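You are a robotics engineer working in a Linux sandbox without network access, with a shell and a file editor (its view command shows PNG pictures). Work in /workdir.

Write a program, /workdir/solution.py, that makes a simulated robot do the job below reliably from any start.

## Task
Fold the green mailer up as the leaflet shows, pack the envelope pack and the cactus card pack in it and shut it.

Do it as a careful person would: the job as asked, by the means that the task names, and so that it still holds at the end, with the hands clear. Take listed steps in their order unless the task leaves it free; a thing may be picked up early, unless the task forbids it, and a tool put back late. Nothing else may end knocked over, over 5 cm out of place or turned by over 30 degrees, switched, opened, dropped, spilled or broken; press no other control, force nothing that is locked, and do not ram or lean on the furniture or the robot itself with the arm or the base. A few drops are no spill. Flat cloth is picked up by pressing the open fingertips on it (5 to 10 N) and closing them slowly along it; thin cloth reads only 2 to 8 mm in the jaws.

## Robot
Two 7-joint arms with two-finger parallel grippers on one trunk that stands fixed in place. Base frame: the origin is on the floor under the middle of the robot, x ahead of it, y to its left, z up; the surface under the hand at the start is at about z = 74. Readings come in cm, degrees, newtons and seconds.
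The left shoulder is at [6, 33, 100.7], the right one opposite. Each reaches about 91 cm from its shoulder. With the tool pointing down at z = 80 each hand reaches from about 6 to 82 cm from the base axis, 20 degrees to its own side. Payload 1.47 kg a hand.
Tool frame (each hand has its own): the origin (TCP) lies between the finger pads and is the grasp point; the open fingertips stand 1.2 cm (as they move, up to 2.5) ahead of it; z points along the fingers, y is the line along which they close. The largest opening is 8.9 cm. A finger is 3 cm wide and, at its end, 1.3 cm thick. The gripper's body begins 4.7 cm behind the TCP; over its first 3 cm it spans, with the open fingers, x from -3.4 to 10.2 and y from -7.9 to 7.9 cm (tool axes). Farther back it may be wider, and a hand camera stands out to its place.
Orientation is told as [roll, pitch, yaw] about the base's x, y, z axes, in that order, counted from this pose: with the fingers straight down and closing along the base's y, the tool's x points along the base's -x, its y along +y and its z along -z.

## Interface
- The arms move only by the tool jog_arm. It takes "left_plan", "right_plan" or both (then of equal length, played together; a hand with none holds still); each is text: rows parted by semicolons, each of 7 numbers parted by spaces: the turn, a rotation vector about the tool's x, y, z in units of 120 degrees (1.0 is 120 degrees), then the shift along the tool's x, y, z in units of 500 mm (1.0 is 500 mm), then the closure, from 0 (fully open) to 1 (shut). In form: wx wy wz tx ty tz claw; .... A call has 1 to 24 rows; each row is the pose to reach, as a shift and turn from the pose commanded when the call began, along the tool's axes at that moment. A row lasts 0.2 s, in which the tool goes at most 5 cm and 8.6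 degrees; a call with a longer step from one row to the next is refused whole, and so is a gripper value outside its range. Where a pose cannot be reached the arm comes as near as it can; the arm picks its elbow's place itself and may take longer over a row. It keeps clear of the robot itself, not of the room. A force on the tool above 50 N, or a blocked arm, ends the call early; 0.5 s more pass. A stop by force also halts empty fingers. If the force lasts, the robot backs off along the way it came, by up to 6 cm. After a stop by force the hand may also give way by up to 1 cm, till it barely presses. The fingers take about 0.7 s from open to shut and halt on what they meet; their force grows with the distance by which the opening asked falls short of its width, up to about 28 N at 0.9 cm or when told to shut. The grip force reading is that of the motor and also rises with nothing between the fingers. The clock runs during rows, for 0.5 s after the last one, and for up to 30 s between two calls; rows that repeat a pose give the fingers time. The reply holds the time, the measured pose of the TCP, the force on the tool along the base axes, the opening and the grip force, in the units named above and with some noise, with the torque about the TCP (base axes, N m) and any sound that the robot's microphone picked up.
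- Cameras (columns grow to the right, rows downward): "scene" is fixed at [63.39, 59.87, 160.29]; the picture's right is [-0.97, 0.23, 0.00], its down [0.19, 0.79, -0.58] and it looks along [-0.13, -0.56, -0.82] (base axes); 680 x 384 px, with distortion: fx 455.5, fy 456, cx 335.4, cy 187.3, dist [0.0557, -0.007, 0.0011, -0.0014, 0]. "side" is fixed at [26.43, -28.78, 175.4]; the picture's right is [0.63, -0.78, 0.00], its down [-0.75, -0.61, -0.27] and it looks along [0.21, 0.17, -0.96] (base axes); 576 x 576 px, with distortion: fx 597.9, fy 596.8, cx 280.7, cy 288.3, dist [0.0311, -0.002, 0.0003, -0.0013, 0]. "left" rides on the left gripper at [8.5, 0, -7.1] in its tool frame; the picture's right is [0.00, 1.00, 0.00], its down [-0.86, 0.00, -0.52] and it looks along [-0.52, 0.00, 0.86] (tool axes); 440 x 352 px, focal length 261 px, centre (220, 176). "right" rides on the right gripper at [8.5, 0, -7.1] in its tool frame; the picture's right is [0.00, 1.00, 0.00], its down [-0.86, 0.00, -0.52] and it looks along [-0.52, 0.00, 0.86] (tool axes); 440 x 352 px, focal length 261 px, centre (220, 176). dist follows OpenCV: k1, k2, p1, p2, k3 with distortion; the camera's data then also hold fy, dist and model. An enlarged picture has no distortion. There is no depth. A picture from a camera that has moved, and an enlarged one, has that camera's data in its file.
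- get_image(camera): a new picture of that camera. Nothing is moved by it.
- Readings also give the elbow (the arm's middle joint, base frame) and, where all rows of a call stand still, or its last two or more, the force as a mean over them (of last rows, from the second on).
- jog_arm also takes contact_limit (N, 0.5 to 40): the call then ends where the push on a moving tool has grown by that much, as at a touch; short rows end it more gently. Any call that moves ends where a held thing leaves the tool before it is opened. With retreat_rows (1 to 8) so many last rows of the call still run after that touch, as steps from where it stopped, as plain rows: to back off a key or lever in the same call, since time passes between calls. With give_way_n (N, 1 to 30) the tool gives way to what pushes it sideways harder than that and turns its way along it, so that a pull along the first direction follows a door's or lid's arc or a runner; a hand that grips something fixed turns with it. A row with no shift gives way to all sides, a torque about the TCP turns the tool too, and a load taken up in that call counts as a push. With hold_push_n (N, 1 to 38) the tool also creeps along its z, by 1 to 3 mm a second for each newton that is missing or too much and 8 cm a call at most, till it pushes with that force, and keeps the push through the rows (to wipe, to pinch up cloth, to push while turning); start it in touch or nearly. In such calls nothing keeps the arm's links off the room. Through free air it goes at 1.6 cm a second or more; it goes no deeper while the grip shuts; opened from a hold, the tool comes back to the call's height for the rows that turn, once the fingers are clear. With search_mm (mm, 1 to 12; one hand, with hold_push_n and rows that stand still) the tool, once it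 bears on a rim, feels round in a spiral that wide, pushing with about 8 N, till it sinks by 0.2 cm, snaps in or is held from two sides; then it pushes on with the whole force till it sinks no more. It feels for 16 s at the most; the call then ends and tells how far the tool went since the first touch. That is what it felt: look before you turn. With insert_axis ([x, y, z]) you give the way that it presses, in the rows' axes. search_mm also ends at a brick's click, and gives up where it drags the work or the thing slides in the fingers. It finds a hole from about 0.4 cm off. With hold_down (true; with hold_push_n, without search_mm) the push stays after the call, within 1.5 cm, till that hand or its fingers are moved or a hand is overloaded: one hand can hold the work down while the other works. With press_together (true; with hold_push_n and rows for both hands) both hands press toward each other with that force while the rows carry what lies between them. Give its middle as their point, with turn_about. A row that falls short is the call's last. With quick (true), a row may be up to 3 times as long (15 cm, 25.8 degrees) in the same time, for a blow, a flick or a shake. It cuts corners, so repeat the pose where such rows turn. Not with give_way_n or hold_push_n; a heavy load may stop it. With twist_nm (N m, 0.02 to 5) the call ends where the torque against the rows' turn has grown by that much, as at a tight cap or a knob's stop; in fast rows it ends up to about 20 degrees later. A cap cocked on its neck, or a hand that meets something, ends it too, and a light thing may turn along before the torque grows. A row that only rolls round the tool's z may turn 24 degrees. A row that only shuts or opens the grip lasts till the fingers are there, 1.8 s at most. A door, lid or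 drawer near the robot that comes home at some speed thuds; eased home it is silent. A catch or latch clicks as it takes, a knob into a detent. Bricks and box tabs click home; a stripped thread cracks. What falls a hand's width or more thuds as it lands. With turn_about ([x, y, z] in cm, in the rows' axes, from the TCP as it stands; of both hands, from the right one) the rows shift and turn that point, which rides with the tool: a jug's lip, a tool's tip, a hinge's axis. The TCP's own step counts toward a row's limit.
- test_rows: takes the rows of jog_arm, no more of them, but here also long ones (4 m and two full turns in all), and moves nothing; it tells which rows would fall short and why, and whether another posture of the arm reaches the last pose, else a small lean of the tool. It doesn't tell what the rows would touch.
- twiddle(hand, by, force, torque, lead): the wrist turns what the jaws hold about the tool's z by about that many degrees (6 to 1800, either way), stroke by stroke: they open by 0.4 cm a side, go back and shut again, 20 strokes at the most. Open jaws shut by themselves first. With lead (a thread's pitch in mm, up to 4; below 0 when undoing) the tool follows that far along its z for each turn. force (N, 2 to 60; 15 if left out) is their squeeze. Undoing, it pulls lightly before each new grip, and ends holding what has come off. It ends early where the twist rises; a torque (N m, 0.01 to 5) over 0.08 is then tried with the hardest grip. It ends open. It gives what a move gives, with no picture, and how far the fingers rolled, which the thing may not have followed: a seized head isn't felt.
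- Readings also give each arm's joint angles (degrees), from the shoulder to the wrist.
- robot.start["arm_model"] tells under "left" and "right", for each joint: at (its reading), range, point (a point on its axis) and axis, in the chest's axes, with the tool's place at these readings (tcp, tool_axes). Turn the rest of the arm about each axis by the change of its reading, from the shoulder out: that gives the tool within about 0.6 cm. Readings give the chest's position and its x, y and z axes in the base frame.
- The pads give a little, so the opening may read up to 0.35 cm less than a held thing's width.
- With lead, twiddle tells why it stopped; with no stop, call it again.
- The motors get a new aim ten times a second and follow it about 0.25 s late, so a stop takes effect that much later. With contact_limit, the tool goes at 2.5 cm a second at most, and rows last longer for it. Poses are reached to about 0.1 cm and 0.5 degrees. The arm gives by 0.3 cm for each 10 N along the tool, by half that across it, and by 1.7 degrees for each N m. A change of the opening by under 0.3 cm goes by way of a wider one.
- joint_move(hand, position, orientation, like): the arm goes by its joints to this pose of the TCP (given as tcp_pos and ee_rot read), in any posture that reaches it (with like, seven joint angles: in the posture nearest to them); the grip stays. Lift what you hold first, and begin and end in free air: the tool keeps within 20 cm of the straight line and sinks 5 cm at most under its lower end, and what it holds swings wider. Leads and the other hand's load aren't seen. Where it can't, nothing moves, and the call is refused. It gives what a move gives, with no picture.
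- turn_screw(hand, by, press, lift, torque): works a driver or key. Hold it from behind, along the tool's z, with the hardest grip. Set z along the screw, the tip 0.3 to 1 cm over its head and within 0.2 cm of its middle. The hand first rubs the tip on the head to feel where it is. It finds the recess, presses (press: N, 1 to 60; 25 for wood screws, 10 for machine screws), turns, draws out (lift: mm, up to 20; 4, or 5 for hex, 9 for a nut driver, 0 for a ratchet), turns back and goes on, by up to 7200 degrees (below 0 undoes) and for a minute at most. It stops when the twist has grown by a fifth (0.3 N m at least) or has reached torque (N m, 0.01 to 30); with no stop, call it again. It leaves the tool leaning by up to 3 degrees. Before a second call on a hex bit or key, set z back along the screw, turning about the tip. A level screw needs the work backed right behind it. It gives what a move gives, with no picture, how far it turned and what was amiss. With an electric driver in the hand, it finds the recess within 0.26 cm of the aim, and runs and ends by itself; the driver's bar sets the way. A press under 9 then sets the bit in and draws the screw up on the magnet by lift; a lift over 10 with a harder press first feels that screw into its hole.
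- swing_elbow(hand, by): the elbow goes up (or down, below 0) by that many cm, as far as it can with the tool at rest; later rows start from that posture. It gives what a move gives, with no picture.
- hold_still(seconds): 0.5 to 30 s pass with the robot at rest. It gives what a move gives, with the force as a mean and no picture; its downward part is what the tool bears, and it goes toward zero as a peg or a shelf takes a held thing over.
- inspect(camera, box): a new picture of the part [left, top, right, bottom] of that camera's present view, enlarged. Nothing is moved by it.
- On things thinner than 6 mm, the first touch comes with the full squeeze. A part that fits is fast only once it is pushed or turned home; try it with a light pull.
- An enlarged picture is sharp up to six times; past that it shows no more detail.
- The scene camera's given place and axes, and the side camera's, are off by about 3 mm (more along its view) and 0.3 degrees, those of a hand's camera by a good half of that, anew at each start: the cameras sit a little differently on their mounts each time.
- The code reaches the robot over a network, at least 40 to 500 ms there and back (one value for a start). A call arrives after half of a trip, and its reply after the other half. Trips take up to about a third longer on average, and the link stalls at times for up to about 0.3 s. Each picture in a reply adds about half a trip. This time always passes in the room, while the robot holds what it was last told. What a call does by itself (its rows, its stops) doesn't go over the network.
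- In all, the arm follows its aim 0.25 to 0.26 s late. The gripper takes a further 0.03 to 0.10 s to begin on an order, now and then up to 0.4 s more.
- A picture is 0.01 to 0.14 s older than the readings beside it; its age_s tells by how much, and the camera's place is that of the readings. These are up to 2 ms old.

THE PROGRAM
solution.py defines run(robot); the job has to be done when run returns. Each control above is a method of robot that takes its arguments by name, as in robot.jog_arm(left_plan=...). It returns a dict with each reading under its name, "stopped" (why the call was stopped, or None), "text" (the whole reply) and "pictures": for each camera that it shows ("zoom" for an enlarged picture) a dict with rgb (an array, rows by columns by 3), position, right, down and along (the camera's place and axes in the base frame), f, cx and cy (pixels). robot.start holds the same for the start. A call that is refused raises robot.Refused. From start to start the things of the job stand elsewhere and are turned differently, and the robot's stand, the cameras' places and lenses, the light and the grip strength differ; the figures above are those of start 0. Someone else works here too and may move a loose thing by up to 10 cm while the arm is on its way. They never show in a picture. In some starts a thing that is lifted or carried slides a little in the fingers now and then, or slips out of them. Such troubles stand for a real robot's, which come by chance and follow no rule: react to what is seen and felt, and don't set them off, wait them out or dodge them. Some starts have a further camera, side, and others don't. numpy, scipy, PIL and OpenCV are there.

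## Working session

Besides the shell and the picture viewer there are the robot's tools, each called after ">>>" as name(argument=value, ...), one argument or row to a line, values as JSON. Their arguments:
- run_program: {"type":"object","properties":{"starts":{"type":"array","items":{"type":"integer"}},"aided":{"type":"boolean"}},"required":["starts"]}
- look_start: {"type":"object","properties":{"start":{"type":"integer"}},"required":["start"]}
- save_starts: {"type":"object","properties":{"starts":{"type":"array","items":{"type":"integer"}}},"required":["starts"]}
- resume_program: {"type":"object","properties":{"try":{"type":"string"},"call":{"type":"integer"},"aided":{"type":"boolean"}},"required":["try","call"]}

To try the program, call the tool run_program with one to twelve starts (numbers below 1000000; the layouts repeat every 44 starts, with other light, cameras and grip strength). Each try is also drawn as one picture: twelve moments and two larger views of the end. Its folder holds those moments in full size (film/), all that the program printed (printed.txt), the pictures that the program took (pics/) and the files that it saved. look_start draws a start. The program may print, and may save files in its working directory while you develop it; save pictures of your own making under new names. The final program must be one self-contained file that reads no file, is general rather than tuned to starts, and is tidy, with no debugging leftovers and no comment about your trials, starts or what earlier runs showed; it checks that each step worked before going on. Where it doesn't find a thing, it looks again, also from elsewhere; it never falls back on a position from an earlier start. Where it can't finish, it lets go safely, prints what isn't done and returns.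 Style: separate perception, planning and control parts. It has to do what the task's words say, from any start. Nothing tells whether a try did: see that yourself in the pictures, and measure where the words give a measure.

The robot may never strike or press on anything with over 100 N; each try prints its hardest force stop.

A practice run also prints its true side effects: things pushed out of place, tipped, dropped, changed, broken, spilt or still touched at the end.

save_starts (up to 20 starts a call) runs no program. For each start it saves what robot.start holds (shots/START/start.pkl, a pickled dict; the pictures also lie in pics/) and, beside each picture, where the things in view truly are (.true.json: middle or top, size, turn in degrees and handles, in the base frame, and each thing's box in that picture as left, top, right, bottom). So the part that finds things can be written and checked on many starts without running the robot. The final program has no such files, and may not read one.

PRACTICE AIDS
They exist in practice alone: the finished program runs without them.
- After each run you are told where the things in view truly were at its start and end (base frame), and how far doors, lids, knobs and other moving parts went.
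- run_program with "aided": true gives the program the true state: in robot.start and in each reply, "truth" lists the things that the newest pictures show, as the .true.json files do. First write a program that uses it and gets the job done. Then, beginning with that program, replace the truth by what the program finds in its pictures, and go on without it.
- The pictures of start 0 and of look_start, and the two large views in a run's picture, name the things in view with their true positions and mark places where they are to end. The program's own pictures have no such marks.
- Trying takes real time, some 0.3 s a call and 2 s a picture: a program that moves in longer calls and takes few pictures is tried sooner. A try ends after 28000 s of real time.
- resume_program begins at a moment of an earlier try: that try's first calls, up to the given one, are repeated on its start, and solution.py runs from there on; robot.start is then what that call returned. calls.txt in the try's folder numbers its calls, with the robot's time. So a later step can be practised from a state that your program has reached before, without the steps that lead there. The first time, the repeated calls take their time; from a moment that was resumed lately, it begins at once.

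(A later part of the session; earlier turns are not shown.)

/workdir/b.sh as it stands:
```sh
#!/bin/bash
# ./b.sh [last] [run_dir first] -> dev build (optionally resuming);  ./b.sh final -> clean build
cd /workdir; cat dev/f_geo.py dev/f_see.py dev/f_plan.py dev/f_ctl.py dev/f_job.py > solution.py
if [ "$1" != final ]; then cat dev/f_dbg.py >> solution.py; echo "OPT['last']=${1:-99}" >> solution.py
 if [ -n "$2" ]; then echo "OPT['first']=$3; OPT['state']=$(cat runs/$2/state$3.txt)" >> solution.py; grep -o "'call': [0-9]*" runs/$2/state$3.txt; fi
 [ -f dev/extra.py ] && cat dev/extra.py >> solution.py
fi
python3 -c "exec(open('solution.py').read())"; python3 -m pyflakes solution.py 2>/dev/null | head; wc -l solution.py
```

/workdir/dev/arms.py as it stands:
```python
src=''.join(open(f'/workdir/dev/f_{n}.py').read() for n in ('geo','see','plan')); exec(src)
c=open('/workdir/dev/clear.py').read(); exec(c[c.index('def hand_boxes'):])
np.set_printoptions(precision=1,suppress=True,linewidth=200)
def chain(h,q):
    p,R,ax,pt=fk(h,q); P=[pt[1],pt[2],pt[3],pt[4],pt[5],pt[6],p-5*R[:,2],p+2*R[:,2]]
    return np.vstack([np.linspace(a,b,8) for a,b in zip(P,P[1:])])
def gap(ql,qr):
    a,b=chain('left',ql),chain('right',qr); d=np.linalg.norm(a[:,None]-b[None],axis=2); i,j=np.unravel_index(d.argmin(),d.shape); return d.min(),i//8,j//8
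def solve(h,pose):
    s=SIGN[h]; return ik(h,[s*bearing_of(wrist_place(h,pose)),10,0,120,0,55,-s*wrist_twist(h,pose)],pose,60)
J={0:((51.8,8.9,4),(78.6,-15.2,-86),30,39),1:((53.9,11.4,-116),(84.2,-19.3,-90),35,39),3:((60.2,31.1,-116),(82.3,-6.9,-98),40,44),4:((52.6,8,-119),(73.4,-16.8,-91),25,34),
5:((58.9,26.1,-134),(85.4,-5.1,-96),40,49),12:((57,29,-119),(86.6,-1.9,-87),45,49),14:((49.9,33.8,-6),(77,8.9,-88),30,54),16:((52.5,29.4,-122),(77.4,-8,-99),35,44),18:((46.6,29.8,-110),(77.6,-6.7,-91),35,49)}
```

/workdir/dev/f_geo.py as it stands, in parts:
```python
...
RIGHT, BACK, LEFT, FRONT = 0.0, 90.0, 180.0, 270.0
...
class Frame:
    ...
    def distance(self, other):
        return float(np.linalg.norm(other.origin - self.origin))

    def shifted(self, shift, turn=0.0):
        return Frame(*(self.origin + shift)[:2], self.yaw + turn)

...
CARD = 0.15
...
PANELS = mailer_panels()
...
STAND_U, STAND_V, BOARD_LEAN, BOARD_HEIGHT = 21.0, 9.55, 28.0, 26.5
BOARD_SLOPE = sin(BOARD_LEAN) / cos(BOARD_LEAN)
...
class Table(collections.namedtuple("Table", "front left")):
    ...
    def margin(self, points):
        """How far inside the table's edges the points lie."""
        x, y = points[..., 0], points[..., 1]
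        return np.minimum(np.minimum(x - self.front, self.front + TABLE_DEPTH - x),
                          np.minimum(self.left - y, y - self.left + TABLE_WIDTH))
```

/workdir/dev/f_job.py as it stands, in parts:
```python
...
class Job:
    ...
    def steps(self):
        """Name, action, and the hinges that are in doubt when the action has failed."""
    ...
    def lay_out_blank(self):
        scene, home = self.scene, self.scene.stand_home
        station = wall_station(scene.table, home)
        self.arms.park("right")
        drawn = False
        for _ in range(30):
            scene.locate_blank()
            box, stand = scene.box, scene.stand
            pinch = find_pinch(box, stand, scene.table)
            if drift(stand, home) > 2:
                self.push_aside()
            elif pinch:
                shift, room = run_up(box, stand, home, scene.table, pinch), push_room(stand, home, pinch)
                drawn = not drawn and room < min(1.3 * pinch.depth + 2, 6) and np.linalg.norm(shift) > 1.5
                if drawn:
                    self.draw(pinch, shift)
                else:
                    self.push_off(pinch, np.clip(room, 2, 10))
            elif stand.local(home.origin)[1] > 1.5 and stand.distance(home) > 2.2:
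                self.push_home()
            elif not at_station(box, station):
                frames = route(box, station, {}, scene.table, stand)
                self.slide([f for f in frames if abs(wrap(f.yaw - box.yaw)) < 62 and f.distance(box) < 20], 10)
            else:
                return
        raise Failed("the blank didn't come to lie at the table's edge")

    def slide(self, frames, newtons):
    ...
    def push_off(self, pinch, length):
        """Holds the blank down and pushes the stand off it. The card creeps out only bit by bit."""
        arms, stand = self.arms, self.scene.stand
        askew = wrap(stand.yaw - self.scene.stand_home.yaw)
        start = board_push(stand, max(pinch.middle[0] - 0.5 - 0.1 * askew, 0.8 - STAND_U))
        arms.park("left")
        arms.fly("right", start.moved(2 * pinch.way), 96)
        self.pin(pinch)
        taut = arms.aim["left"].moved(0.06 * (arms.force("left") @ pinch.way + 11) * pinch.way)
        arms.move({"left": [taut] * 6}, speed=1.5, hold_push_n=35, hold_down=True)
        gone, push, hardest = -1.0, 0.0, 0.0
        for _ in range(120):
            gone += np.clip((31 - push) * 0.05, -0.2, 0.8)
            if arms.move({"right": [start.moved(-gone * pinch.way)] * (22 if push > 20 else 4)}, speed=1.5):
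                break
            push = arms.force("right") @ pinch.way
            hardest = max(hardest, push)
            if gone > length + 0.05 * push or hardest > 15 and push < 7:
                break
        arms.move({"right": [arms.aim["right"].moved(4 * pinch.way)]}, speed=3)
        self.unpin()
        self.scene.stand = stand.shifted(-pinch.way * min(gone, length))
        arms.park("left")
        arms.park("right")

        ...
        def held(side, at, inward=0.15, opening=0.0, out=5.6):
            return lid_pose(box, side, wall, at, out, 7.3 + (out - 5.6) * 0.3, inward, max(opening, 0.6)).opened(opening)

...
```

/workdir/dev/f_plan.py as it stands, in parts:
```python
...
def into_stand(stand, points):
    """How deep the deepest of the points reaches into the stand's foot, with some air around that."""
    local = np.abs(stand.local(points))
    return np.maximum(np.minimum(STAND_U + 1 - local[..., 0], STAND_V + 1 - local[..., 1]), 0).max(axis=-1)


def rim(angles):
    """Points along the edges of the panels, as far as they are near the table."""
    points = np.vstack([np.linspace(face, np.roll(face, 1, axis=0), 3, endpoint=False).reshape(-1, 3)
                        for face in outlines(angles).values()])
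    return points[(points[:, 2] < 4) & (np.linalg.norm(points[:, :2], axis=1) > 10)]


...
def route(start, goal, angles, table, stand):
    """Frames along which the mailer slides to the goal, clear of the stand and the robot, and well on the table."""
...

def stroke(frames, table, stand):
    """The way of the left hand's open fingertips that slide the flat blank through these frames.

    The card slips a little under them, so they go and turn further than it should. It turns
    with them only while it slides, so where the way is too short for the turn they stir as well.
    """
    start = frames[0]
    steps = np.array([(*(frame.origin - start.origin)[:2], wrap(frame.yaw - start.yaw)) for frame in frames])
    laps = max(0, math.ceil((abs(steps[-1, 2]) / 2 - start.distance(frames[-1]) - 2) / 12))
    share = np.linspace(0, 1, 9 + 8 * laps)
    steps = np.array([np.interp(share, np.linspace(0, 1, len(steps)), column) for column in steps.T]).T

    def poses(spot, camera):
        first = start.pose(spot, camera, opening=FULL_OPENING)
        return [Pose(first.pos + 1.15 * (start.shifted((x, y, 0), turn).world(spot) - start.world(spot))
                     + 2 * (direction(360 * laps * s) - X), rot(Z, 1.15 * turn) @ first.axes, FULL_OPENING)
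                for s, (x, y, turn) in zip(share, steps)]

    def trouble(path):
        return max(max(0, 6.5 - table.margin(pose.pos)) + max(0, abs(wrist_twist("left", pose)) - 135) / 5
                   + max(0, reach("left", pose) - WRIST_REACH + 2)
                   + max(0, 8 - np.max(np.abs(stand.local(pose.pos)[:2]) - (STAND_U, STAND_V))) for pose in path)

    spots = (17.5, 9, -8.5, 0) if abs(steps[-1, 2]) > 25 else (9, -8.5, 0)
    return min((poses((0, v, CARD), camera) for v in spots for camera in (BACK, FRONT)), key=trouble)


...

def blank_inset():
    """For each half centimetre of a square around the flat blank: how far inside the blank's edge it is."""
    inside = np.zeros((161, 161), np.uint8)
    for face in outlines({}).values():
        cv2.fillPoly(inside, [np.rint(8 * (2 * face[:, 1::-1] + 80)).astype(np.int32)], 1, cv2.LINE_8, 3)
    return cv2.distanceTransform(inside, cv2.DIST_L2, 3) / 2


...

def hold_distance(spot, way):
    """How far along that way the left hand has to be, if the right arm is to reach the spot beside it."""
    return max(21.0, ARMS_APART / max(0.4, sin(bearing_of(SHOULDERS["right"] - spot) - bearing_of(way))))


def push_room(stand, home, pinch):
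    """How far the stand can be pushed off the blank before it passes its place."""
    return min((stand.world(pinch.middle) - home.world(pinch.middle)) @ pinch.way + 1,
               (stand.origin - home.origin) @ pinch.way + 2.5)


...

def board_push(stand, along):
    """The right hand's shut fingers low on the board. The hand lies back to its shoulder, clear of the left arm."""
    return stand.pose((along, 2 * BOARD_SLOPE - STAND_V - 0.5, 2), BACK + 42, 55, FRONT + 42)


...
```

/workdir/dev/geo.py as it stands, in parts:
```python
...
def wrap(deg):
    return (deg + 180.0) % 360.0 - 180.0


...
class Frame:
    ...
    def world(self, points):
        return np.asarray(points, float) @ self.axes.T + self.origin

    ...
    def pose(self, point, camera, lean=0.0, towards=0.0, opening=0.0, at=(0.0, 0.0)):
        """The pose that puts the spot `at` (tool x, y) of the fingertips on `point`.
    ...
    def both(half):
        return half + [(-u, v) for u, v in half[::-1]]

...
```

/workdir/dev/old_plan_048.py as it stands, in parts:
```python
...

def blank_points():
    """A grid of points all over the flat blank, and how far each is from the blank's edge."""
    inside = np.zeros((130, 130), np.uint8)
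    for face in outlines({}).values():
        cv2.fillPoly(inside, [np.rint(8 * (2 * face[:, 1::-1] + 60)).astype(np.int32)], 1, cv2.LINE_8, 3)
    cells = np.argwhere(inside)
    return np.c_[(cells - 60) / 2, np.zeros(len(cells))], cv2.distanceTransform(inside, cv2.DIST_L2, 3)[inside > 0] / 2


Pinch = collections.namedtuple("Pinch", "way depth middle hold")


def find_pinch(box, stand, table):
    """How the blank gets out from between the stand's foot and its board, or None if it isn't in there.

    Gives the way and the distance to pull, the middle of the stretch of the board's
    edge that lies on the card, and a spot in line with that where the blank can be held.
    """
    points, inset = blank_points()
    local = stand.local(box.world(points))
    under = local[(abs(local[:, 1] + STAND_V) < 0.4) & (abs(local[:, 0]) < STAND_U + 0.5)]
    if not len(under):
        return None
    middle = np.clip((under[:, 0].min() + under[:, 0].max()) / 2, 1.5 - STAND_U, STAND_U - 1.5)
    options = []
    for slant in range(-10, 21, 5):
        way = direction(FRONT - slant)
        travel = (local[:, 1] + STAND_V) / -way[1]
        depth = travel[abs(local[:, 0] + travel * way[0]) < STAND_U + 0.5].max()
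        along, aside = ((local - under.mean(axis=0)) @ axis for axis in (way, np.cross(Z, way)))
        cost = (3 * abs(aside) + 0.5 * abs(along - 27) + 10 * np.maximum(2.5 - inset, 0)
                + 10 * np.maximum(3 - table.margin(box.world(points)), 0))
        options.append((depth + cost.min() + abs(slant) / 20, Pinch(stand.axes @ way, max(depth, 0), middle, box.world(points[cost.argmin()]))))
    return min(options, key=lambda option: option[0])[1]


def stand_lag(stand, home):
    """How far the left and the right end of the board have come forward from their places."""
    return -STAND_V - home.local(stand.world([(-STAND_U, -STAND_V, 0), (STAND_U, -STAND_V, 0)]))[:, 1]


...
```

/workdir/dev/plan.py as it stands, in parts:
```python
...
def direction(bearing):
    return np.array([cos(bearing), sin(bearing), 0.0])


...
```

```bash
cd /workdir; echo "OPT['tmax']=1500" > dev/extra.py; ls runs | tail -30; cat dev/pz2.py dev/cyc.py; python3 dev/cyc.py runs/051_start12/log.txt 12 2>&1 | tail -30; grep -n "slide" runs/051_start12/log.txt | head -30
```

```text
045_start1
045_start2
045_start8
046_start1
046_start2
047_start0
047_start1
047_start3
047_start7
048_start10
048_start12
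048_start14
048_start16
048_start3
048_start4
048_start6
048_start8
049_start14
049_start16
049_start3
049_start4
050_start12
050_start14
050_start16
050_start3
051_start12
051_start14
051_start3
052_start14
053_start14
exec(open('/workdir/dev/arms.py').read())
for s,(b,st,e,L) in J.items():
    box,home,tb=Frame(*b),Frame(*st),Table(e,L); stand=home
    for k in range(2):
        p=find_pinch(box,stand,tb)
        if not p: break
        sh=run_up(box,stand,home,tb,p); P0=p.hold+sh; turn=.4*np.linalg.norm(sh)
        def mv(F): return Frame(*(P0+rot(Z,turn)@(F.origin+sh-P0))[:2],F.yaw+turn)
        box,stand=mv(box),mv(stand); dr=drift(stand,home); p=find_pinch(box,stand,tb)
        if not p: break
        H=WORLD.pose(WORLD.local(p.hold),45); P=board_push(stand,max(p.middle[0]-.5,.8-21))
        ql,qr=solve('left',H)[0],solve('right',P)[0]; room=push_room(stand,home,p)
        print(s,'drag %.1f drift %.1f room %.1f slant %.0f depth %.1f mid %.1f'%(np.linalg.norm(sh),dr,room,wrap(stand.yaw+270-bearing_of(p.way)),p.depth,p.middle[0]+21),'hold',box.local(p.hold)[:2],'m %.0f dist %.0f'%(tb.margin(p.hold),np.linalg.norm(p.hold-stand.world(p.middle))),'reach %.0f %.0f..%.0f e%.0f'%(reach('left',H),reach('right',P),reach('right',P.moved(-p.way*min(8,room))),reach('left',edge_push(stand))),'gap %.1f'%gap(ql,qr)[0])
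        stand=stand.shifted(-p.way*min(10,room)); box=box.shifted(-p.way*min(10,room)*.3)
import re,sys
exec(open('/workdir/dev/pz.py').read().split("def truth")[0])
def chord(box,stand):
    pts=[]
    for n,f in outlines({}).items():
        l=stand.local(box.world(f)); us=[]
        for a,b in zip(l,np.roll(l,1,axis=0)):
            if (a[1]+STAND_V)*(b[1]+STAND_V)<0: us.append(a[0]+(b[0]-a[0])*(-STAND_V-a[1])/(b[1]-a[1])+21)
        if us and max(us)>0: pts.append('%s %.1f-%.1f'%(''.join(w[0] for w in n.split()) if ' ' in n else n,max(0,min(us)),max(us)))
    return ','.join(pts)
L=open(sys.argv[1]).read().split('\n'); n=0; box=None; act=''; t=0; Fs=[]; t0=0
for l in L:
    m=re.search(r'GM\(([-\d.]+),([-\d.]+),[-\d.]+\|(-?\d+)',l)
    if m: box=Frame(*map(float,m.groups()))
    m=re.match(r'\d+ (\d+)s (\w+)',l)
    if m:
        t=int(m.group(1))
        if m.group(2) in('slide','draw','push_off','push_asid','push_home'): act=m.group(2).replace('push_','')[:5]
        f=re.search(r'R\([^)]*\)w[\d.]+F\(([-\d]+),([-\d]+),([-\d]+)',l)
        if f and act!='slide': Fs.append(math.hypot(int(f.group(1)),int(f.group(2))))
    if l.startswith('!!!!'): print('   ',l[-110:])
    m=re.search(r'\* stand \S+ ([-\d.]+),([-\d.]+)\|(-?\d+)',l)
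    if m and box:
        st=Frame(*map(float,m.groups())); E=st.world((-21,-STAND_V,0)); e=box.local(E)
        print('%4d %-5s F%2.0f stand %.1f,%.1f|%.0f E %.1f,%.1f box|%.0f rel %.0f E@box %.1f,%.1f'%(t,act,np.median(Fs) if Fs else 0,*st.origin[:2],st.yaw,*E[:2],box.yaw,wrap(box.yaw-st.yaw),*e[:2]),chord(box,st)); act=''; Fs=[]; n+=1
        if n>=int(sys.argv[2]): break
   4       F 0 stand 86.7,-1.9|-87 E 76.1,18.6 box|-119 rel -32 E@box -0.1,21.7 lid 0.0-3.1,tuck 3.1-9.4
  66       F 0 stand 86.7,-2.2|-87 E 76.1,18.3 box|-119 rel -32 E@box 0.1,21.9 lid 0.0-2.8,tuck 2.8-9.1
  95 draw  F 0 stand 81.2,-0.0|-86 E 70.2,20.3 box|-117 rel -31 E@box -0.1,22.0 lid 0.0-2.7,tuck 2.7-9.2
 427 off   F29 stand 89.0,1.3|-79 E 75.6,20.1 box|-115 rel -36 E@box -1.4,26.9 tuck 0.0-3.2
 451 asid  F 0 stand 89.5,-1.5|-78 E 75.8,17.1 box|-114 rel -36 E@box -0.9,26.5 tuck 0.0-3.8
 524 off   F26 stand 90.8,-0.5|-78 E 77.1,18.1 box|-112 rel -34 E@box -1.5,27.5 tuck 0.0-2.2
 555 draw  F 0 stand 88.4,0.3|-76 E 74.1,18.4 box|-112 rel -36 E@box -1.0,27.2 tuck 0.0-2.6
 640 off   F28 stand 90.1,1.5|-76 E 75.8,19.6 box|-110 rel -34 E@box -1.8,28.5 tuck 0.0-0.5
 663 asid  F 0 stand 90.3,-1.1|-76 E 76.0,17.0 box|-111 rel -35 E@box -1.6,28.2 tuck 0.0-1.0
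 716 off   F22 stand 92.0,-0.7|-81 E 79.3,18.5 box|-110 rel -29 E@box -4.0,31.4 
 751 slide F 0 stand 94.3,-1.3|-87 E 83.7,19.2 box|-98 rel -11 E@box 4.4,28.7 tuck 0.0-0.5
 772 draw  F 0 stand 94.3,-1.3|-87 E 83.7,19.2 box|-98 rel -11 E@box 4.4,28.7 tuck 0.0-0.5
191:289 735s slide:1194 L(0.3,0.0,0.2)w8.9 
192:293 744s slide:1196 L(-5.0,4.0,-0.1)w8.9F(4,-5,12) GM(56.0,31.8,74.1|-108) 
193:294 750s slide:1196 L(-4.2,5.4,0.1)w8.9F(-3,0,8) GM(55.9,27.5,74.1|-98) 
194:295 751s slide:1197 L(-4.1,5.3,1.6)w8.9q17,33,-15,108,13,41,41 stopped in row 2 (left hand): the held thing left the tool; the commanded pose is now the measured one
195:296 751s slide:1197 L(-4.2,5.6,2.9)w8.9 
```

```bash
cd /workdir; python3 - <<'E'
import re
p=open('dev/f_plan.py').read()
a=p.index('def blank_inset():'); b=p.index('def hold_distance')
p=p[:a]+'''def blank_points():
    """Points all over the flat blank, and how much room a fingertip has there to lean on it.

    It doesn't hold on the creases, nor on the base and the front wall, which give way under it.
    """
    points = []
    for name, (_, _, _, outline) in PANELS.items():
        face = np.array(outline, np.float32)
        for u in np.arange(face[:, 0].min(), face[:, 0].max() + 0.1, 0.4):
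            for v in np.arange(face[:, 1].min(), face[:, 1].max() + 0.1, 0.4):
                room = cv2.pointPolygonTest(face, (float(u), float(v)), True)
                if room > -0.1:
                    points.append((u, v, 0, -3 if name in ("base", "front") else room))
    return np.array(points)[:, :3], np.array(points)[:, 3]


BLANK_POINTS, BLANK_ROOM = blank_points()
Pinch = collections.namedtuple("Pinch", "middle way depth hold")


def find_pinch(box, stand, table):
    """How the blank gets out from between the stand's foot and its board, or None if it isn't in there.

    Gives the middle of the clamped stretch in the stand's frame, the way and
    the distance that the card has to go, and a spot in line where it can be held.
    """
    points = box.world(BLANK_POINTS)
    local = stand.local(points)
    under = local[(abs(local[:, 1] + STAND_V) < 0.3) & (abs(local[:, 0]) < STAND_U + 0.4)]
    if not len(under):
        return None
    middle = np.array([(under[:, 0].min() + under[:, 0].max()) / 2, -STAND_V, 0])
    options = []
    for slant in range(-10, 19, 4):
        way = direction(FRONT - slant)
        travel = (local[:, 1] + STAND_V) / -way[1]
        depth = max(0, travel[abs(local[:, 0] + travel * way[0]) < STAND_U + 0.4].max())
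        along = (local - middle) @ way
        cost = (3 * abs((local - middle) @ np.cross(Z, way)) + 0.3 * along + abs(slant - 5) / 8
                + 10 * np.maximum(hold_distance(stand.world(middle), stand.axes @ way) - along, 0)
                + 20 * np.maximum(2.0 - BLANK_ROOM, 0) + 20 * np.maximum(2.0 - table.margin(points), 0))
        options.append((depth + cost.min(), Pinch(middle, stand.axes @ way, depth, points[cost.argmin()])))
    return min(options, key=lambda option: option[0])[1]


'''+p[b:]
p=p.replace('''@ pinch.way + 1,
               (stand.origin - home.origin) @ pinch.way + 2.5)''','''@ pinch.way,
               (stand.origin - home.origin) @ pinch.way + 1)''')
p=p.replace('''def board_push(stand, along):
    """The right hand's shut fingers low on the board. The hand lies back to its shoulder, clear of the left arm."""
    return stand.pose((along, 2 * BOARD_SLOPE - STAND_V - 0.5, 2), BACK + 42, 55, FRONT + 42)
''','''def board_push(stand, along, slant=42.0):
    """The right hand's shut fingers low on the board. The hand lies back to its shoulder, clear of the left arm."""
    return stand.pose((along, 2 * BOARD_SLOPE - STAND_V - 0.5, 2), BACK + slant, 55, FRONT + slant)


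def pinch_push(stand, home, pinch):
    """With the fingertips left of the clamped stretch, the board turns onto the knuckle and rests on both."""
    return board_push(stand, max(pinch.middle[0] - 4, 0.6 - STAND_U), 47 - np.clip(wrap(stand.yaw - home.yaw), 0, 10))
''')
p=p.replace('''def stroke(frames, table, stand):''','''def next_slide(box, station, table, stand):
    """The frames of one slide to the station. The blank may lag in turning, so beside the stand it turns first."""
    frames = [frame for frame in route(box, station, {}, table, stand)
              if abs(wrap(frame.yaw - box.yaw)) < 62 and frame.distance(box) < 20]
    points = rim({})

    def partly(way, turn):
        return [box.shifted(way * (frame.origin - box.origin), turn * wrap(frame.yaw - box.yaw)) for frame in frames]

    def bump(places):
        return max(into_stand(stand, place.world(points)) for place in places)

    for way in (1.0, 0.6, 0.3):
        if bump(partly(way, 0.3)) < max(1.0, bump(frames) + 0.3):
            break
    return partly(way, 1.0)


def stroke(frames, table, stand):''')
p=p.replace('''    spots = (17.5, 9, -8.5, 0) if abs(steps[-1, 2]) > 25 else (9, -8.5, 0)
    return min((poses((0, v, CARD), camera) for v in spots for camera in (BACK, FRONT)), key=trouble)
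''','''    spots = {17.5: 0.0 if abs(steps[-1, 2]) > 25 else 1.5, 9.0: 0.1, -8.5: 1.5}
    options = [(poses((0, v, CARD), camera), dislike) for v, dislike in spots.items() for camera in (BACK, FRONT)]
    return min(options, key=lambda option: trouble(option[0]) + option[1])[0]
''')
open('dev/f_plan.py','w').write(p)
j=open('dev/f_job.py').read()
j=j.replace('''                frames = route(box, station, {}, scene.table, stand)
                self.slide([f for f in frames if abs(wrap(f.yaw - box.yaw)) < 62 and f.distance(box) < 20], 10)
''','''                self.slide(next_slide(box, station, scene.table, stand), 10)
''')
j=j.replace('''        askew = wrap(stand.yaw - self.scene.stand_home.yaw)
        start = board_push(stand, max(pinch.middle[0] - 0.5 - 0.1 * askew, 0.8 - STAND_U))
''','''        start = pinch_push(stand, self.scene.stand_home, pinch)
''')
j=j.replace('np.clip(room, 2, 10)','np.clip(room, 2, 12)').replace('np.clip((31 - push)','np.clip((30 - push)')
open('dev/f_job.py','w').write(j)
E
sed -i 's/P=board_push(stand,max(p.middle\[0\]-.5,.8-21))/P=pinch_push(stand,home,p)/' dev/pz2.py; cat dev/arms.py; ./b.sh 2; python3 dev/pz2.py; grep -h "slide:1.* L(" runs/04[678]_*/log.txt | grep -v "F(" | grep ",0\.[0-3])w8.9" | awk '{print $4}' | sort | uniq -c | sort -rn | head -30
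```

```text
src=''.join(open(f'/workdir/dev/f_{n}.py').read() for n in ('geo','see','plan')); exec(src)
c=open('/workdir/dev/clear.py').read(); exec(c[c.index('def hand_boxes'):])
np.set_printoptions(precision=1,suppress=True,linewidth=200)
def chain(h,q):
    p,R,ax,pt=fk(h,q); P=[pt[1],pt[2],pt[3],pt[4],pt[5],pt[6],p-5*R[:,2],p+2*R[:,2]]
    return np.vstack([np.linspace(a,b,8) for a,b in zip(P,P[1:])])
def gap(ql,qr):
    a,b=chain('left',ql),chain('right',qr); d=np.linalg.norm(a[:,None]-b[None],axis=2); i,j=np.unravel_index(d.argmin(),d.shape); return d.min(),i//8,j//8
def solve(h,pose):
    s=SIGN[h]; return ik(h,[s*bearing_of(wrist_place(h,pose)),10,0,120,0,55,-s*wrist_twist(h,pose)],pose,60)
J={0:((51.8,8.9,4),(78.6,-15.2,-86),30,39),1:((53.9,11.4,-116),(84.2,-19.3,-90),35,39),3:((60.2,31.1,-116),(82.3,-6.9,-98),40,44),4:((52.6,8,-119),(73.4,-16.8,-91),25,34),
5:((58.9,26.1,-134),(85.4,-5.1,-96),40,49),12:((57,29,-119),(86.6,-1.9,-87),45,49),14:((49.9,33.8,-6),(77,8.9,-88),30,54),16:((52.5,29.4,-122),(77.4,-8,-99),35,44),18:((46.6,29.8,-110),(77.6,-6.7,-91),35,49)}
1657 solution.py
0 drag 7.2 drift 2.6 room 7.2 slant 18 depth 2.2 mid 0.3 hold [-11.1   3.3] m 3 dist 28 reach 34 48..54 e43 gap 21.5
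1 drag 3.5 drift 1.3 room 3.4 slant 10 depth 6.0 mid 4.4 hold [11.9 -3.9] m 7 dist 30 reach 47 55..58 e54 gap 15.7
1 drag 6.9 drift 4.1 room 6.6 slant 10 depth 3.6 mid 3.8 hold [11.1 -3.1] m 2 dist 31 reach 42 53..59 e50 gap 16.6
3 drag 12.0 drift 4.1 room 11.3 slant 10 depth 7.7 mid 1.6 hold [11.9  0.5] m 4 dist 21 reach 39 59..63 e42 gap 16.4
3 drag 5.0 drift 6.4 room 5.0 slant 6 depth 0.7 mid 0.1 hold [11.9  3.3] m 5 dist 25 reach 40 63..66 e47 gap 19.0
4 drag 12.0 drift 4.4 room 11.9 slant 14 depth 17.1 mid 8.8 hold [11.2 -8.1] m 3 dist 25 reach 36 40..45 e35 gap 16.1
4 drag 3.7 drift 5.5 room 5.0 slant 10 depth 10.0 mid 6.8 hold [11.6 -8.5] m 2 dist 32 reach 35 46..50 e40 gap 17.4
5 drag 11.5 drift 4.1 room 11.1 slant 6 depth 6.5 mid 6.6 hold [11.5  3.7] m 3 dist 24 reach 39 60..65 e44 gap 15.6
12 drag 4.5 drift 1.4 room 4.5 slant 14 depth 7.4 mid 4.5 hold [11.1  1.3] m 3 dist 24 reach 44 64..67 e48 gap 16.3
12 drag 2.2 drift 1.9 room 2.1 slant 10 depth 4.4 mid 3.8 hold [12.3  1.7] m 2 dist 27 reach 44 66..67 e50 gap 16.5
14 drag 6.6 drift 2.3 room 6.6 slant 10 depth 4.4 mid 1.4 hold [-11.1  -2.7] m 2 dist 28 reach 26 63..67 e36 gap 23.1
14 drag 1.6 drift 3.1 room 1.3 slant 6 depth 0.0 mid 0.2 hold [-11.1  -3.9] m 2 dist 33 reach 26 67..67 e41 gap 25.3
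16 drag 11.3 drift 3.9 room 10.6 slant 6 depth 4.9 mid 2.5 hold [11.9  3.3] m 3 dist 23 reach 34 55..60 e38 gap 16.1
18 drag 6.9 drift 2.3 room 6.8 slant 6 depth 2.9 mid 0.3 hold [12.7  2.5] m 3 dist 24 reach 35 54..59 e40 gap 18.5
      6 L(-0.1,9.2,0.3)w8.9
      6 L(-0.1,9.0,0.3)w8.9
      5 L(-0.1,9.1,0.3)w8.9
      5 L(-0.1,8.9,0.2)w8.9
      4 L(0.3,9.0,0.3)w8.9
      4 L(0.1,9.2,0.3)w8.9
      4 L(-0.3,9.1,0.3)w8.9
      4 L(-0.1,9.1,0.2)w8.9
      4 L(-0.0,9.2,0.3)w8.9
      3 L(0.2,9.2,0.3)w8.9
      3 L(0.2,9.0,0.3)w8.9
      3 L(0.1,9.1,0.3)w8.9
      3 L(0.1,9.0,0.3)w8.9
      3 L(0.0,9.1,0.2)w8.9
      3 L(-0.4,9.3,0.3)w8.9
      3 L(-0.4,9.2,0.2)w8.9
      3 L(-0.3,9.1,0.2)w8.9
      3 L(-0.2,9.3,0.3)w8.9
      3 L(-0.2,9.1,0.3)w8.9
      3 L(-0.2,9.0,0.3)w8.9
      3 L(-0.2,9.0,0.2)w8.9
      3 L(-0.2,8.9,0.3)w8.9
      3 L(-0.1,8.9,0.3)w8.9
      3 L(-0.1,8.8,0.2)w8.9
      2 L(0.3,9.2,0.2)w8.9
      2 L(0.1,9.1,0.2)w8.9
      2 L(0.1,8.8,0.3)w8.9
      2 L(0.0,9.1,0.3)w8.9
      2 L(0.0,9.0,0.3)w8.9
      2 L(0.0,8.9,0.3)w8.9
```

```bash
cd /workdir; echo "OPT['tmax']=1100" > dev/extra.py; ./b.sh 2
```

```text
1657 solution.py
```

>>> run_program(
  starts=[3,12,14,5],
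  aided=true,
)

```text
start 3: the program ran to its end; ended at 832 s after 304 calls; force stops 1, the hardest at 50 N; side effects: none; picture: runs/054_start3/film.png
truly, at the start (base frame, cm): green mailer middle [60.2, 31.1, 74.2], turned -116.0 degrees; envelope pack middle [47.6, -1.7, 74.8], turned 79.0 degrees; green mailer inside top [60.5, 30.9, 74.3], turned -116.0 degrees; cactus card pack middle [57.2, -13.8, 74.9], turned -152.0 degrees; green mailer front wall middle [52.2, 34.9, 74.2], turned to 0.1 degrees (shut 90.0, open 0.0); green mailer right inner wall middle [52.1, 14.4, 74.1], turned to 0.1 degrees (shut 90.0, open 0.0); green mailer left front ear middle [57.4, 45.1, 74.3], turned to -0.0 degrees (shut 90.0, open 0.0); green mailer right front ear middle [47.4, 24.6, 74.1], turned to 0.7 degrees (shut 90.0, open 0.0); green mailer right wall top middle [53.5, 17.3, 74.1], turned to 0.2 degrees (shut 90.0, open 0.0); green mailer left outer wall middle [65.5, 41.9, 74.2], turned to -1.2 degrees (shut 90.0, open 0.0); green mailer right outer wall middle [54.9, 20.2, 74.1], turned to 0.5 degrees (shut 90.0, open 0.0); green mailer right back ear middle [63.0, 17.0, 74.1], turned to 0.6 degrees (shut 90.0, open 0.0); green mailer left wall top middle [66.9, 44.8, 74.2], turned to -0.2 degrees (shut 90.0, open 0.0); green mailer left inner wall middle [68.3, 47.7, 74.2], turned to -0.0 degrees (shut 90.0, open 0.0); mailer leaflet middle [82.3, -6.9, 87.3], turned -98.0 degrees; green mailer back wall middle [68.1, 27.2, 74.2], turned to -0.0 degrees (shut 90.0, open 0.0)
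truly, at the end (base frame, cm): green mailer middle [49.6, 20.9, 74.1], turned -3.0 degrees; envelope pack middle [45.8, -26.8, 74.8], turned 90.0 degrees; green mailer inside top [49.6, 21.3, 74.2], turned -3.0 degrees; cactus card pack middle [58.8, -26.7, 74.9], turned -90.0 degrees; green mailer left lid wing middle [40.1, 39.3, 74.1], turned to 0.2 degrees (shut 90.0, open 0.0); green mailer left back ear middle [38.7, 30.3, 74.1], turned to 0.4 degrees (shut 90.0, open 0.0); green mailer left wall top middle [34.3, 21.8, 74.1], turned to -0.4 degrees (shut 90.0, open 0.0); green mailer left inner wall middle [31.1, 22.0, 74.0], turned to -0.4 degrees (shut 90.0, open 0.0); green mailer lid middle [50.6, 38.5, 74.1], turned to 0.1 degrees (shut 90.0, open 0.0); green mailer left outer wall middle [37.5, 21.6, 74.1], turned to -0.1 degrees (shut 90.0, open 0.0); green mailer back wall middle [50.1, 29.8, 74.1], turned to -0.0 degrees (shut 90.0, open 0.0); green mailer tuck flap middle [51.1, 46.9, 74.1], turned to 0.7 degrees (shut 90.0, open 0.0); green mailer left front ear middle [37.7, 12.9, 74.1], turned to -0.0 degrees (shut 90.0, open 0.0); green mailer right lid wing middle [61.1, 38.1, 74.1], turned to 0.3 degrees (shut 90.0, open 0.0); green mailer right back ear middle [61.5, 29.0, 74.1], turned to 1.0 degrees (shut 90.0, open 0.0); green mailer front wall middle [49.1, 12.1, 74.1], turned to 0.0 degrees (shut 90.0, open 0.0)
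truly, parts that move: green mailer front wall turns from 90 (shut) to 0 (open) degrees: 0.1 at the start, 0.1 to 0.1 on the way, 0.1 at the end; green mailer right inner wall turns from 90 (shut) to 0 (open) degrees: 0.1 at the start, 0.1 to 0.1 on the way, 0.1 at the end; green mailer left front ear turns from 90 (shut) to 0 (open) degrees: -0 at the start, -0 to -0 on the way, -0 at the end; green mailer right front ear turns from 90 (shut) to 0 (open) degrees: 0.7 at the start, 0.7 to 0.7 on the way, 0.7 at the end; green mailer right wall top turns from 90 (shut) to 0 (open) degrees: 0.2 at the start, 0.2 to 0.2 on the way, 0.2 at the end; green mailer left outer wall turns from 90 (shut) to 0 (open) degrees: -1.2 at the start, -1.2 to -1.2 on the way, -1.2 at the end; green mailer right outer wall turns from 90 (shut) to 0 (open) degrees: 0.5 at the start, 0.5 to 0.5 on the way, 0.5 at the end; green mailer right back ear turns from 90 (shut) to 0 (open) degrees: 0.6 at the start, 0.6 to 0.6 on the way, 0.6 at the end
The mailer is folded, packed and shut.

start 12: the program ran to its end; ended at 838 s after 364 calls; force stops 3, the hardest at 63 N; side effects: none; picture: runs/054_start12/film.png
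truly, at the start (base frame, cm): green mailer middle [57.0, 29.0, 74.2], turned -119.0 degrees; envelope pack middle [63.5, -4.6, 74.8], turned -167.0 degrees; green mailer inside top [57.3, 28.8, 74.3], turned -119.0 degrees; cactus card pack middle [60.5, -16.9, 74.9], turned 134.0 degrees; green mailer front wall middle [49.2, 33.3, 74.2], turned to -0.0 degrees (shut 90.0, open 0.0); green mailer right front ear middle [43.8, 23.2, 74.1], turned to 0.3 degrees (shut 90.0, open 0.0); green mailer left front ear middle [54.8, 43.2, 74.4], turned to -0.0 degrees (shut 90.0, open 0.0); green mailer right outer wall middle [51.1, 18.4, 74.1], turned to 0.7 degrees (shut 90.0, open 0.0); green mailer right wall top middle [49.6, 15.6, 74.1], turned to -0.0 degrees (shut 90.0, open 0.0); green mailer right inner wall middle [48.1, 12.8, 74.1], turned to -0.0 degrees (shut 90.0, open 0.0); green mailer left outer wall middle [62.8, 39.6, 74.3], turned to -0.1 degrees (shut 90.0, open 0.0); green mailer left wall top middle [64.3, 42.5, 74.4], turned to -0.0 degrees (shut 90.0, open 0.0); green mailer back wall middle [64.7, 24.8, 74.2], turned to 0.1 degrees (shut 90.0, open 0.0); green mailer right back ear middle [59.1, 14.8, 74.1], turned to 1.0 degrees (shut 90.0, open 0.0); green mailer left inner wall middle [65.8, 45.3, 74.4], turned to -0.0 degrees (shut 90.0, open 0.0); green mailer left back ear middle [70.1, 34.9, 74.3], turned to -0.0 degrees (shut 90.0, open 0.0)
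truly, at the end (base frame, cm): green mailer middle [45.0, 14.1, 74.1], turned -94.0 degrees; envelope pack middle [62.6, -27.6, 74.8], turned -83.0 degrees; green mailer inside top [45.4, 14.0, 74.3], turned -94.0 degrees; cactus card pack middle [50.9, -26.4, 74.9], turned 90.0 degrees; green mailer left front ear middle [37.1, 26.1, 74.2], turned to 0.1 degrees (shut 90.0, open 0.0); green mailer left inner wall middle [46.3, 32.5, 74.1], turned to 0.2 degrees (shut 90.0, open 0.0); green mailer left wall top middle [46.1, 29.4, 74.1], turned to 0.1 degrees (shut 90.0, open 0.0); green mailer left outer wall middle [45.8, 26.1, 74.2], turned to -0.9 degrees (shut 90.0, open 0.0); green mailer front wall middle [36.2, 14.7, 74.1], turned to -0.0 degrees (shut 90.0, open 0.0); green mailer left back ear middle [54.5, 24.9, 74.3], turned to 0.7 degrees (shut 90.0, open 0.0)
truly, parts that move: green mailer front wall turns from 90 (shut) to 0 (open) degrees: -0 at the start, -0 to -0 on the way, -0 at the end; green mailer right front ear turns from 90 (shut) to 0 (open) degrees: 0.3 at the start, 0.3 to 0.7 on the way, 0.7 at the end; green mailer left front ear turns from 90 (shut) to 0 (open) degrees: -0 at the start, -0 to -0 on the way, -0 at the end; green mailer right outer wall turns from 90 (shut) to 0 (open) degrees: 0.7 at the start, 0.6 to 0.7 on the way, 0.6 at the end; green mailer right wall top turns from 90 (shut) to 0 (open) degrees: -0 at the start, -0 to 0.3 on the way, 0.3 at the end; green mailer right inner wall turns from 90 (shut) to 0 (open) degrees: -0 at the start, -0 to -0 on the way, 0 at the end; green mailer left outer wall turns from 90 (shut) to 0 (open) degrees: -0.1 at the start, -0.1 to -0.1 on the way, -0.1 at the end; green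 mailer left wall top turns from 90 (shut) to 0 (open) degrees: -0 at the start, -0 to -0 on the way, -0 at the end
Not done from laying out the blank on: the left arm was stopped: out of reach

start 14: the program ran to its end; ended at 369 s after 140 calls; force stops 0; side effects: none; picture: runs/054_start14/film.png
truly, at the start (base frame, cm): green mailer middle [49.9, 33.8, 74.2], turned -6.0 degrees; envelope pack middle [57.4, 2.7, 74.8], turned -12.0 degrees; green mailer inside top [49.9, 34.2, 74.3], turned -6.0 degrees; cactus card pack middle [41.2, -7.0, 74.9], turned -114.0 degrees; green mailer left wall top middle [34.7, 35.5, 74.1], turned to 0.0 degrees (shut 90.0, open 0.0); green mailer left outer wall middle [37.9, 35.1, 74.1], turned to 0.2 degrees (shut 90.0, open 0.0); green mailer left inner wall middle [31.5, 35.8, 74.1], turned to 0.0 degrees (shut 90.0, open 0.0); green mailer left back ear middle [39.5, 43.7, 74.1], turned to -0.0 degrees (shut 90.0, open 0.0); green mailer left front ear middle [37.6, 26.4, 74.1], turned to 0.1 degrees (shut 90.0, open 0.0); green mailer front wall middle [48.9, 25.0, 74.1], turned to 0.0 degrees (shut 90.0, open 0.0); mailer leaflet middle [77.0, 8.9, 87.3], turned -88.0 degrees; green mailer back wall middle [50.9, 42.6, 74.2], turned to -0.3 degrees (shut 90.0, open 0.0); green mailer left lid wing middle [41.4, 52.6, 74.1], turned to 0.2 degrees (shut 90.0, open 0.0); green mailer right front ear middle [60.3, 23.9, 74.2], turned to -0.0 degrees (shut 90.0, open 0.0); green mailer lid middle [51.8, 51.3, 74.1], turned to -0.1 degrees (shut 90.0, open 0.0); green mailer right outer wall middle [61.9, 32.5, 74.3], turned to 0.9 degrees (shut 90.0, open 0.0)
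truly, at the end (base frame, cm): green mailer middle [39.5, 30.6, 74.1], turned 1.0 degrees; envelope pack middle [48.5, -24.8, 74.8], turned -90.0 degrees; green mailer inside top [39.5, 31.0, 74.2], turned 1.0 degrees; cactus card pack middle [35.4, -24.0, 74.9], turned -90.0 degrees; green mailer back wall middle [39.4, 39.5, 74.1], turned to -0.0 degrees (shut 90.0, open 0.0); green mailer left back ear middle [28.0, 39.2, 74.1], turned to 0.4 degrees (shut 90.0, open 0.0); green mailer left outer wall middle [27.4, 30.5, 74.1], turned to -0.1 degrees (shut 90.0, open 0.0); green mailer left lid wing middle [28.8, 48.3, 74.1], turned to 0.4 degrees (shut 90.0, open 0.0); green mailer lid middle [39.3, 48.2, 74.1], turned to 0.0 degrees (shut 90.0, open 0.0); green mailer left wall top middle [24.2, 30.5, 74.1], turned to 0.6 degrees (shut 90.0, open 0.0); green mailer left inner wall middle [21.0, 30.4, 74.1], turned to 0.1 degrees (shut 90.0, open 0.0); green mailer right back ear middle [50.8, 39.4, 74.1], turned to 0.1 degrees (shut 90.0, open 0.0); green mailer front wall middle [39.6, 21.8, 74.1], turned to 0.3 degrees (shut 90.0, open 0.0); green mailer left front ear middle [28.2, 21.8, 74.1], turned to 0.5 degrees (shut 90.0, open 0.0); green mailer right lid wing middle [49.8, 48.5, 74.1], turned to 0.1 degrees (shut 90.0, open 0.0); green mailer right outer wall middle [51.6, 30.7, 74.1], turned to 0.0 degrees (shut 90.0, open 0.0)
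truly, parts that move: green mailer left wall top turns from 90 (shut) to 0 (open) degrees: 0 at the start, 0 to 0.5 on the way, 0.5 at the end; green mailer left outer wall turns from 90 (shut) to 0 (open) degrees: 0.2 at the start, 0.1 to 0.2 on the way, 0.1 at the end; green mailer left inner wall turns from 90 (shut) to 0 (open) degrees: 0 at the start, 0 to 0.1 on the way, 0.1 at the end; green mailer left back ear turns from 90 (shut) to 0 (open) degrees: -0 at the start, -0 to -0 on the way, 0 at the end; green mailer left front ear turns from 90 (shut) to 0 (open) degrees: 0.1 at the start, 0.1 to 0.4 on the way, 0.4 at the end; green mailer front wall turns from 90 (shut) to 0 (open) degrees: 0 at the start, 0 to 0 on the way, 0 at the end; green mailer back wall turns from 90 (shut) to 0 (open) degrees: -0.3 at the start, -0.3 to -0.3 on the way, -0.3 at the end; green mailer left lid wing turns from 90 (shut) to 0 (open) degrees: 0.2 at the start, 0.2 to 0.2 on the way, 0.2 at the end
The mailer is folded, packed and shut.

start 5: the program ran to its end; ended at 741 s after 257 calls; force stops 0; side effects: none; picture: runs/054_start5/film.png
truly, at the start (base frame, cm): green mailer middle [58.9, 26.1, 74.2], turned -134.0 degrees; envelope pack middle [62.0, -6.3, 74.8], turned -111.0 degrees; green mailer inside top [59.2, 25.8, 74.3], turned -134.0 degrees; cactus card pack middle [48.4, -17.4, 74.9], turned -145.0 degrees; green mailer front wall middle [52.5, 32.1, 74.2], turned to 0.0 degrees (shut 90.0, open 0.0); green mailer left front ear middle [60.5, 40.3, 74.2], turned to -0.0 degrees (shut 90.0, open 0.0); green mailer left outer wall middle [67.2, 34.8, 74.3], turned to -0.0 degrees (shut 90.0, open 0.0); green mailer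 right front ear middle [44.7, 23.8, 74.1], turned to 0.3 degrees (shut 90.0, open 0.0); green mailer left wall top middle [69.5, 37.2, 74.3], turned to -0.0 degrees (shut 90.0, open 0.0); green mailer left inner wall middle [71.7, 39.5, 74.3], turned to -0.0 degrees (shut 90.0, open 0.0); green mailer right outer wall middle [50.6, 17.3, 74.1], turned to 0.2 degrees (shut 90.0, open 0.0); green mailer back wall middle [65.3, 20.0, 74.2], turned to 0.2 degrees (shut 90.0, open 0.0); green mailer left back ear middle [73.1, 28.4, 74.3], turned to -0.0 degrees (shut 90.0, open 0.0); green mailer right wall top middle [48.3, 15.0, 74.1], turned to 0.0 degrees (shut 90.0, open 0.0); green mailer right back ear middle [57.3, 11.8, 74.2], turned to -0.0 degrees (shut 90.0, open 0.0); green mailer right inner wall middle [46.2, 12.7, 74.1], turned to 0.0 degrees (shut 90.0, open 0.0)
truly, at the end (base frame, cm): green mailer middle [48.7, 25.5, 74.1], turned 0.0 degrees; envelope pack middle [58.9, -26.4, 74.8], turned -91.0 degrees; green mailer inside top [48.7, 25.9, 74.2], turned 0.0 degrees; cactus card pack middle [45.9, -26.3, 74.9], turned -90.0 degrees; green mailer left back ear middle [37.3, 34.2, 74.1], turned to 0.6 degrees (shut 90.0, open 0.0); green mailer left lid wing middle [38.3, 43.3, 74.1], turned to 0.2 degrees (shut 90.0, open 0.0); green mailer left wall top middle [33.3, 25.6, 74.1], turned to 0.0 degrees (shut 90.0, open 0.0); green mailer left outer wall middle [36.6, 25.5, 74.1], turned to -0.4 degrees (shut 90.0, open 0.0); green mailer left inner wall middle [30.1, 25.6, 74.0], turned to 0.0 degrees (shut 90.0, open 0.0); green mailer back wall middle [48.7, 34.3, 74.1], turned to -0.0 degrees (shut 90.0, open 0.0); green mailer lid middle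 [48.8, 43.0, 74.1], turned to 0.0 degrees (shut 90.0, open 0.0); green mailer tuck flap middle [48.8, 51.5, 74.1], turned to 0.5 degrees (shut 90.0, open 0.0); green mailer left front ear middle [37.2, 16.8, 74.1], turned to 0.1 degrees (shut 90.0, open 0.0); green mailer right lid wing middle [59.3, 43.2, 74.1], turned to 1.1 degrees (shut 90.0, open 0.0); green mailer front wall middle [48.6, 16.6, 74.1], turned to -0.0 degrees (shut 90.0, open 0.0); green mailer right back ear middle [60.1, 34.1, 74.1], turned to 0.9 degrees (shut 90.0, open 0.0)
truly, parts that move: green mailer front wall turns from 90 (shut) to 0 (open) degrees: 0 at the start, 0 to 0 on the way, 0 at the end; green mailer left front ear turns from 90 (shut) to 0 (open) degrees: -0 at the start, -0 to -0 on the way, -0 at the end; green mailer left outer wall turns from 90 (shut) to 0 (open) degrees: -0 at the start, -0 to -0 on the way, -0 at the end; green mailer right front ear turns from 90 (shut) to 0 (open) degrees: 0.3 at the start, 0.3 to 0.4 on the way, 0.4 at the end; green mailer left wall top turns from 90 (shut) to 0 (open) degrees: -0 at the start, -0 to -0 on the way, -0 at the end; green mailer left inner wall turns from 90 (shut) to 0 (open) degrees: -0 at the start, -0 to -0 on the way, -0 at the end; green mailer right outer wall turns from 90 (shut) to 0 (open) degrees: 0.2 at the start, 0.2 to 0.4 on the way, 0.3 at the end; green mailer back wall turns from 90 (shut) to 0 (open) degrees: 0.2 at the start, 0.2 to 1 on the way, 1 at the end
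The mailer is folded, packed and shut.
```

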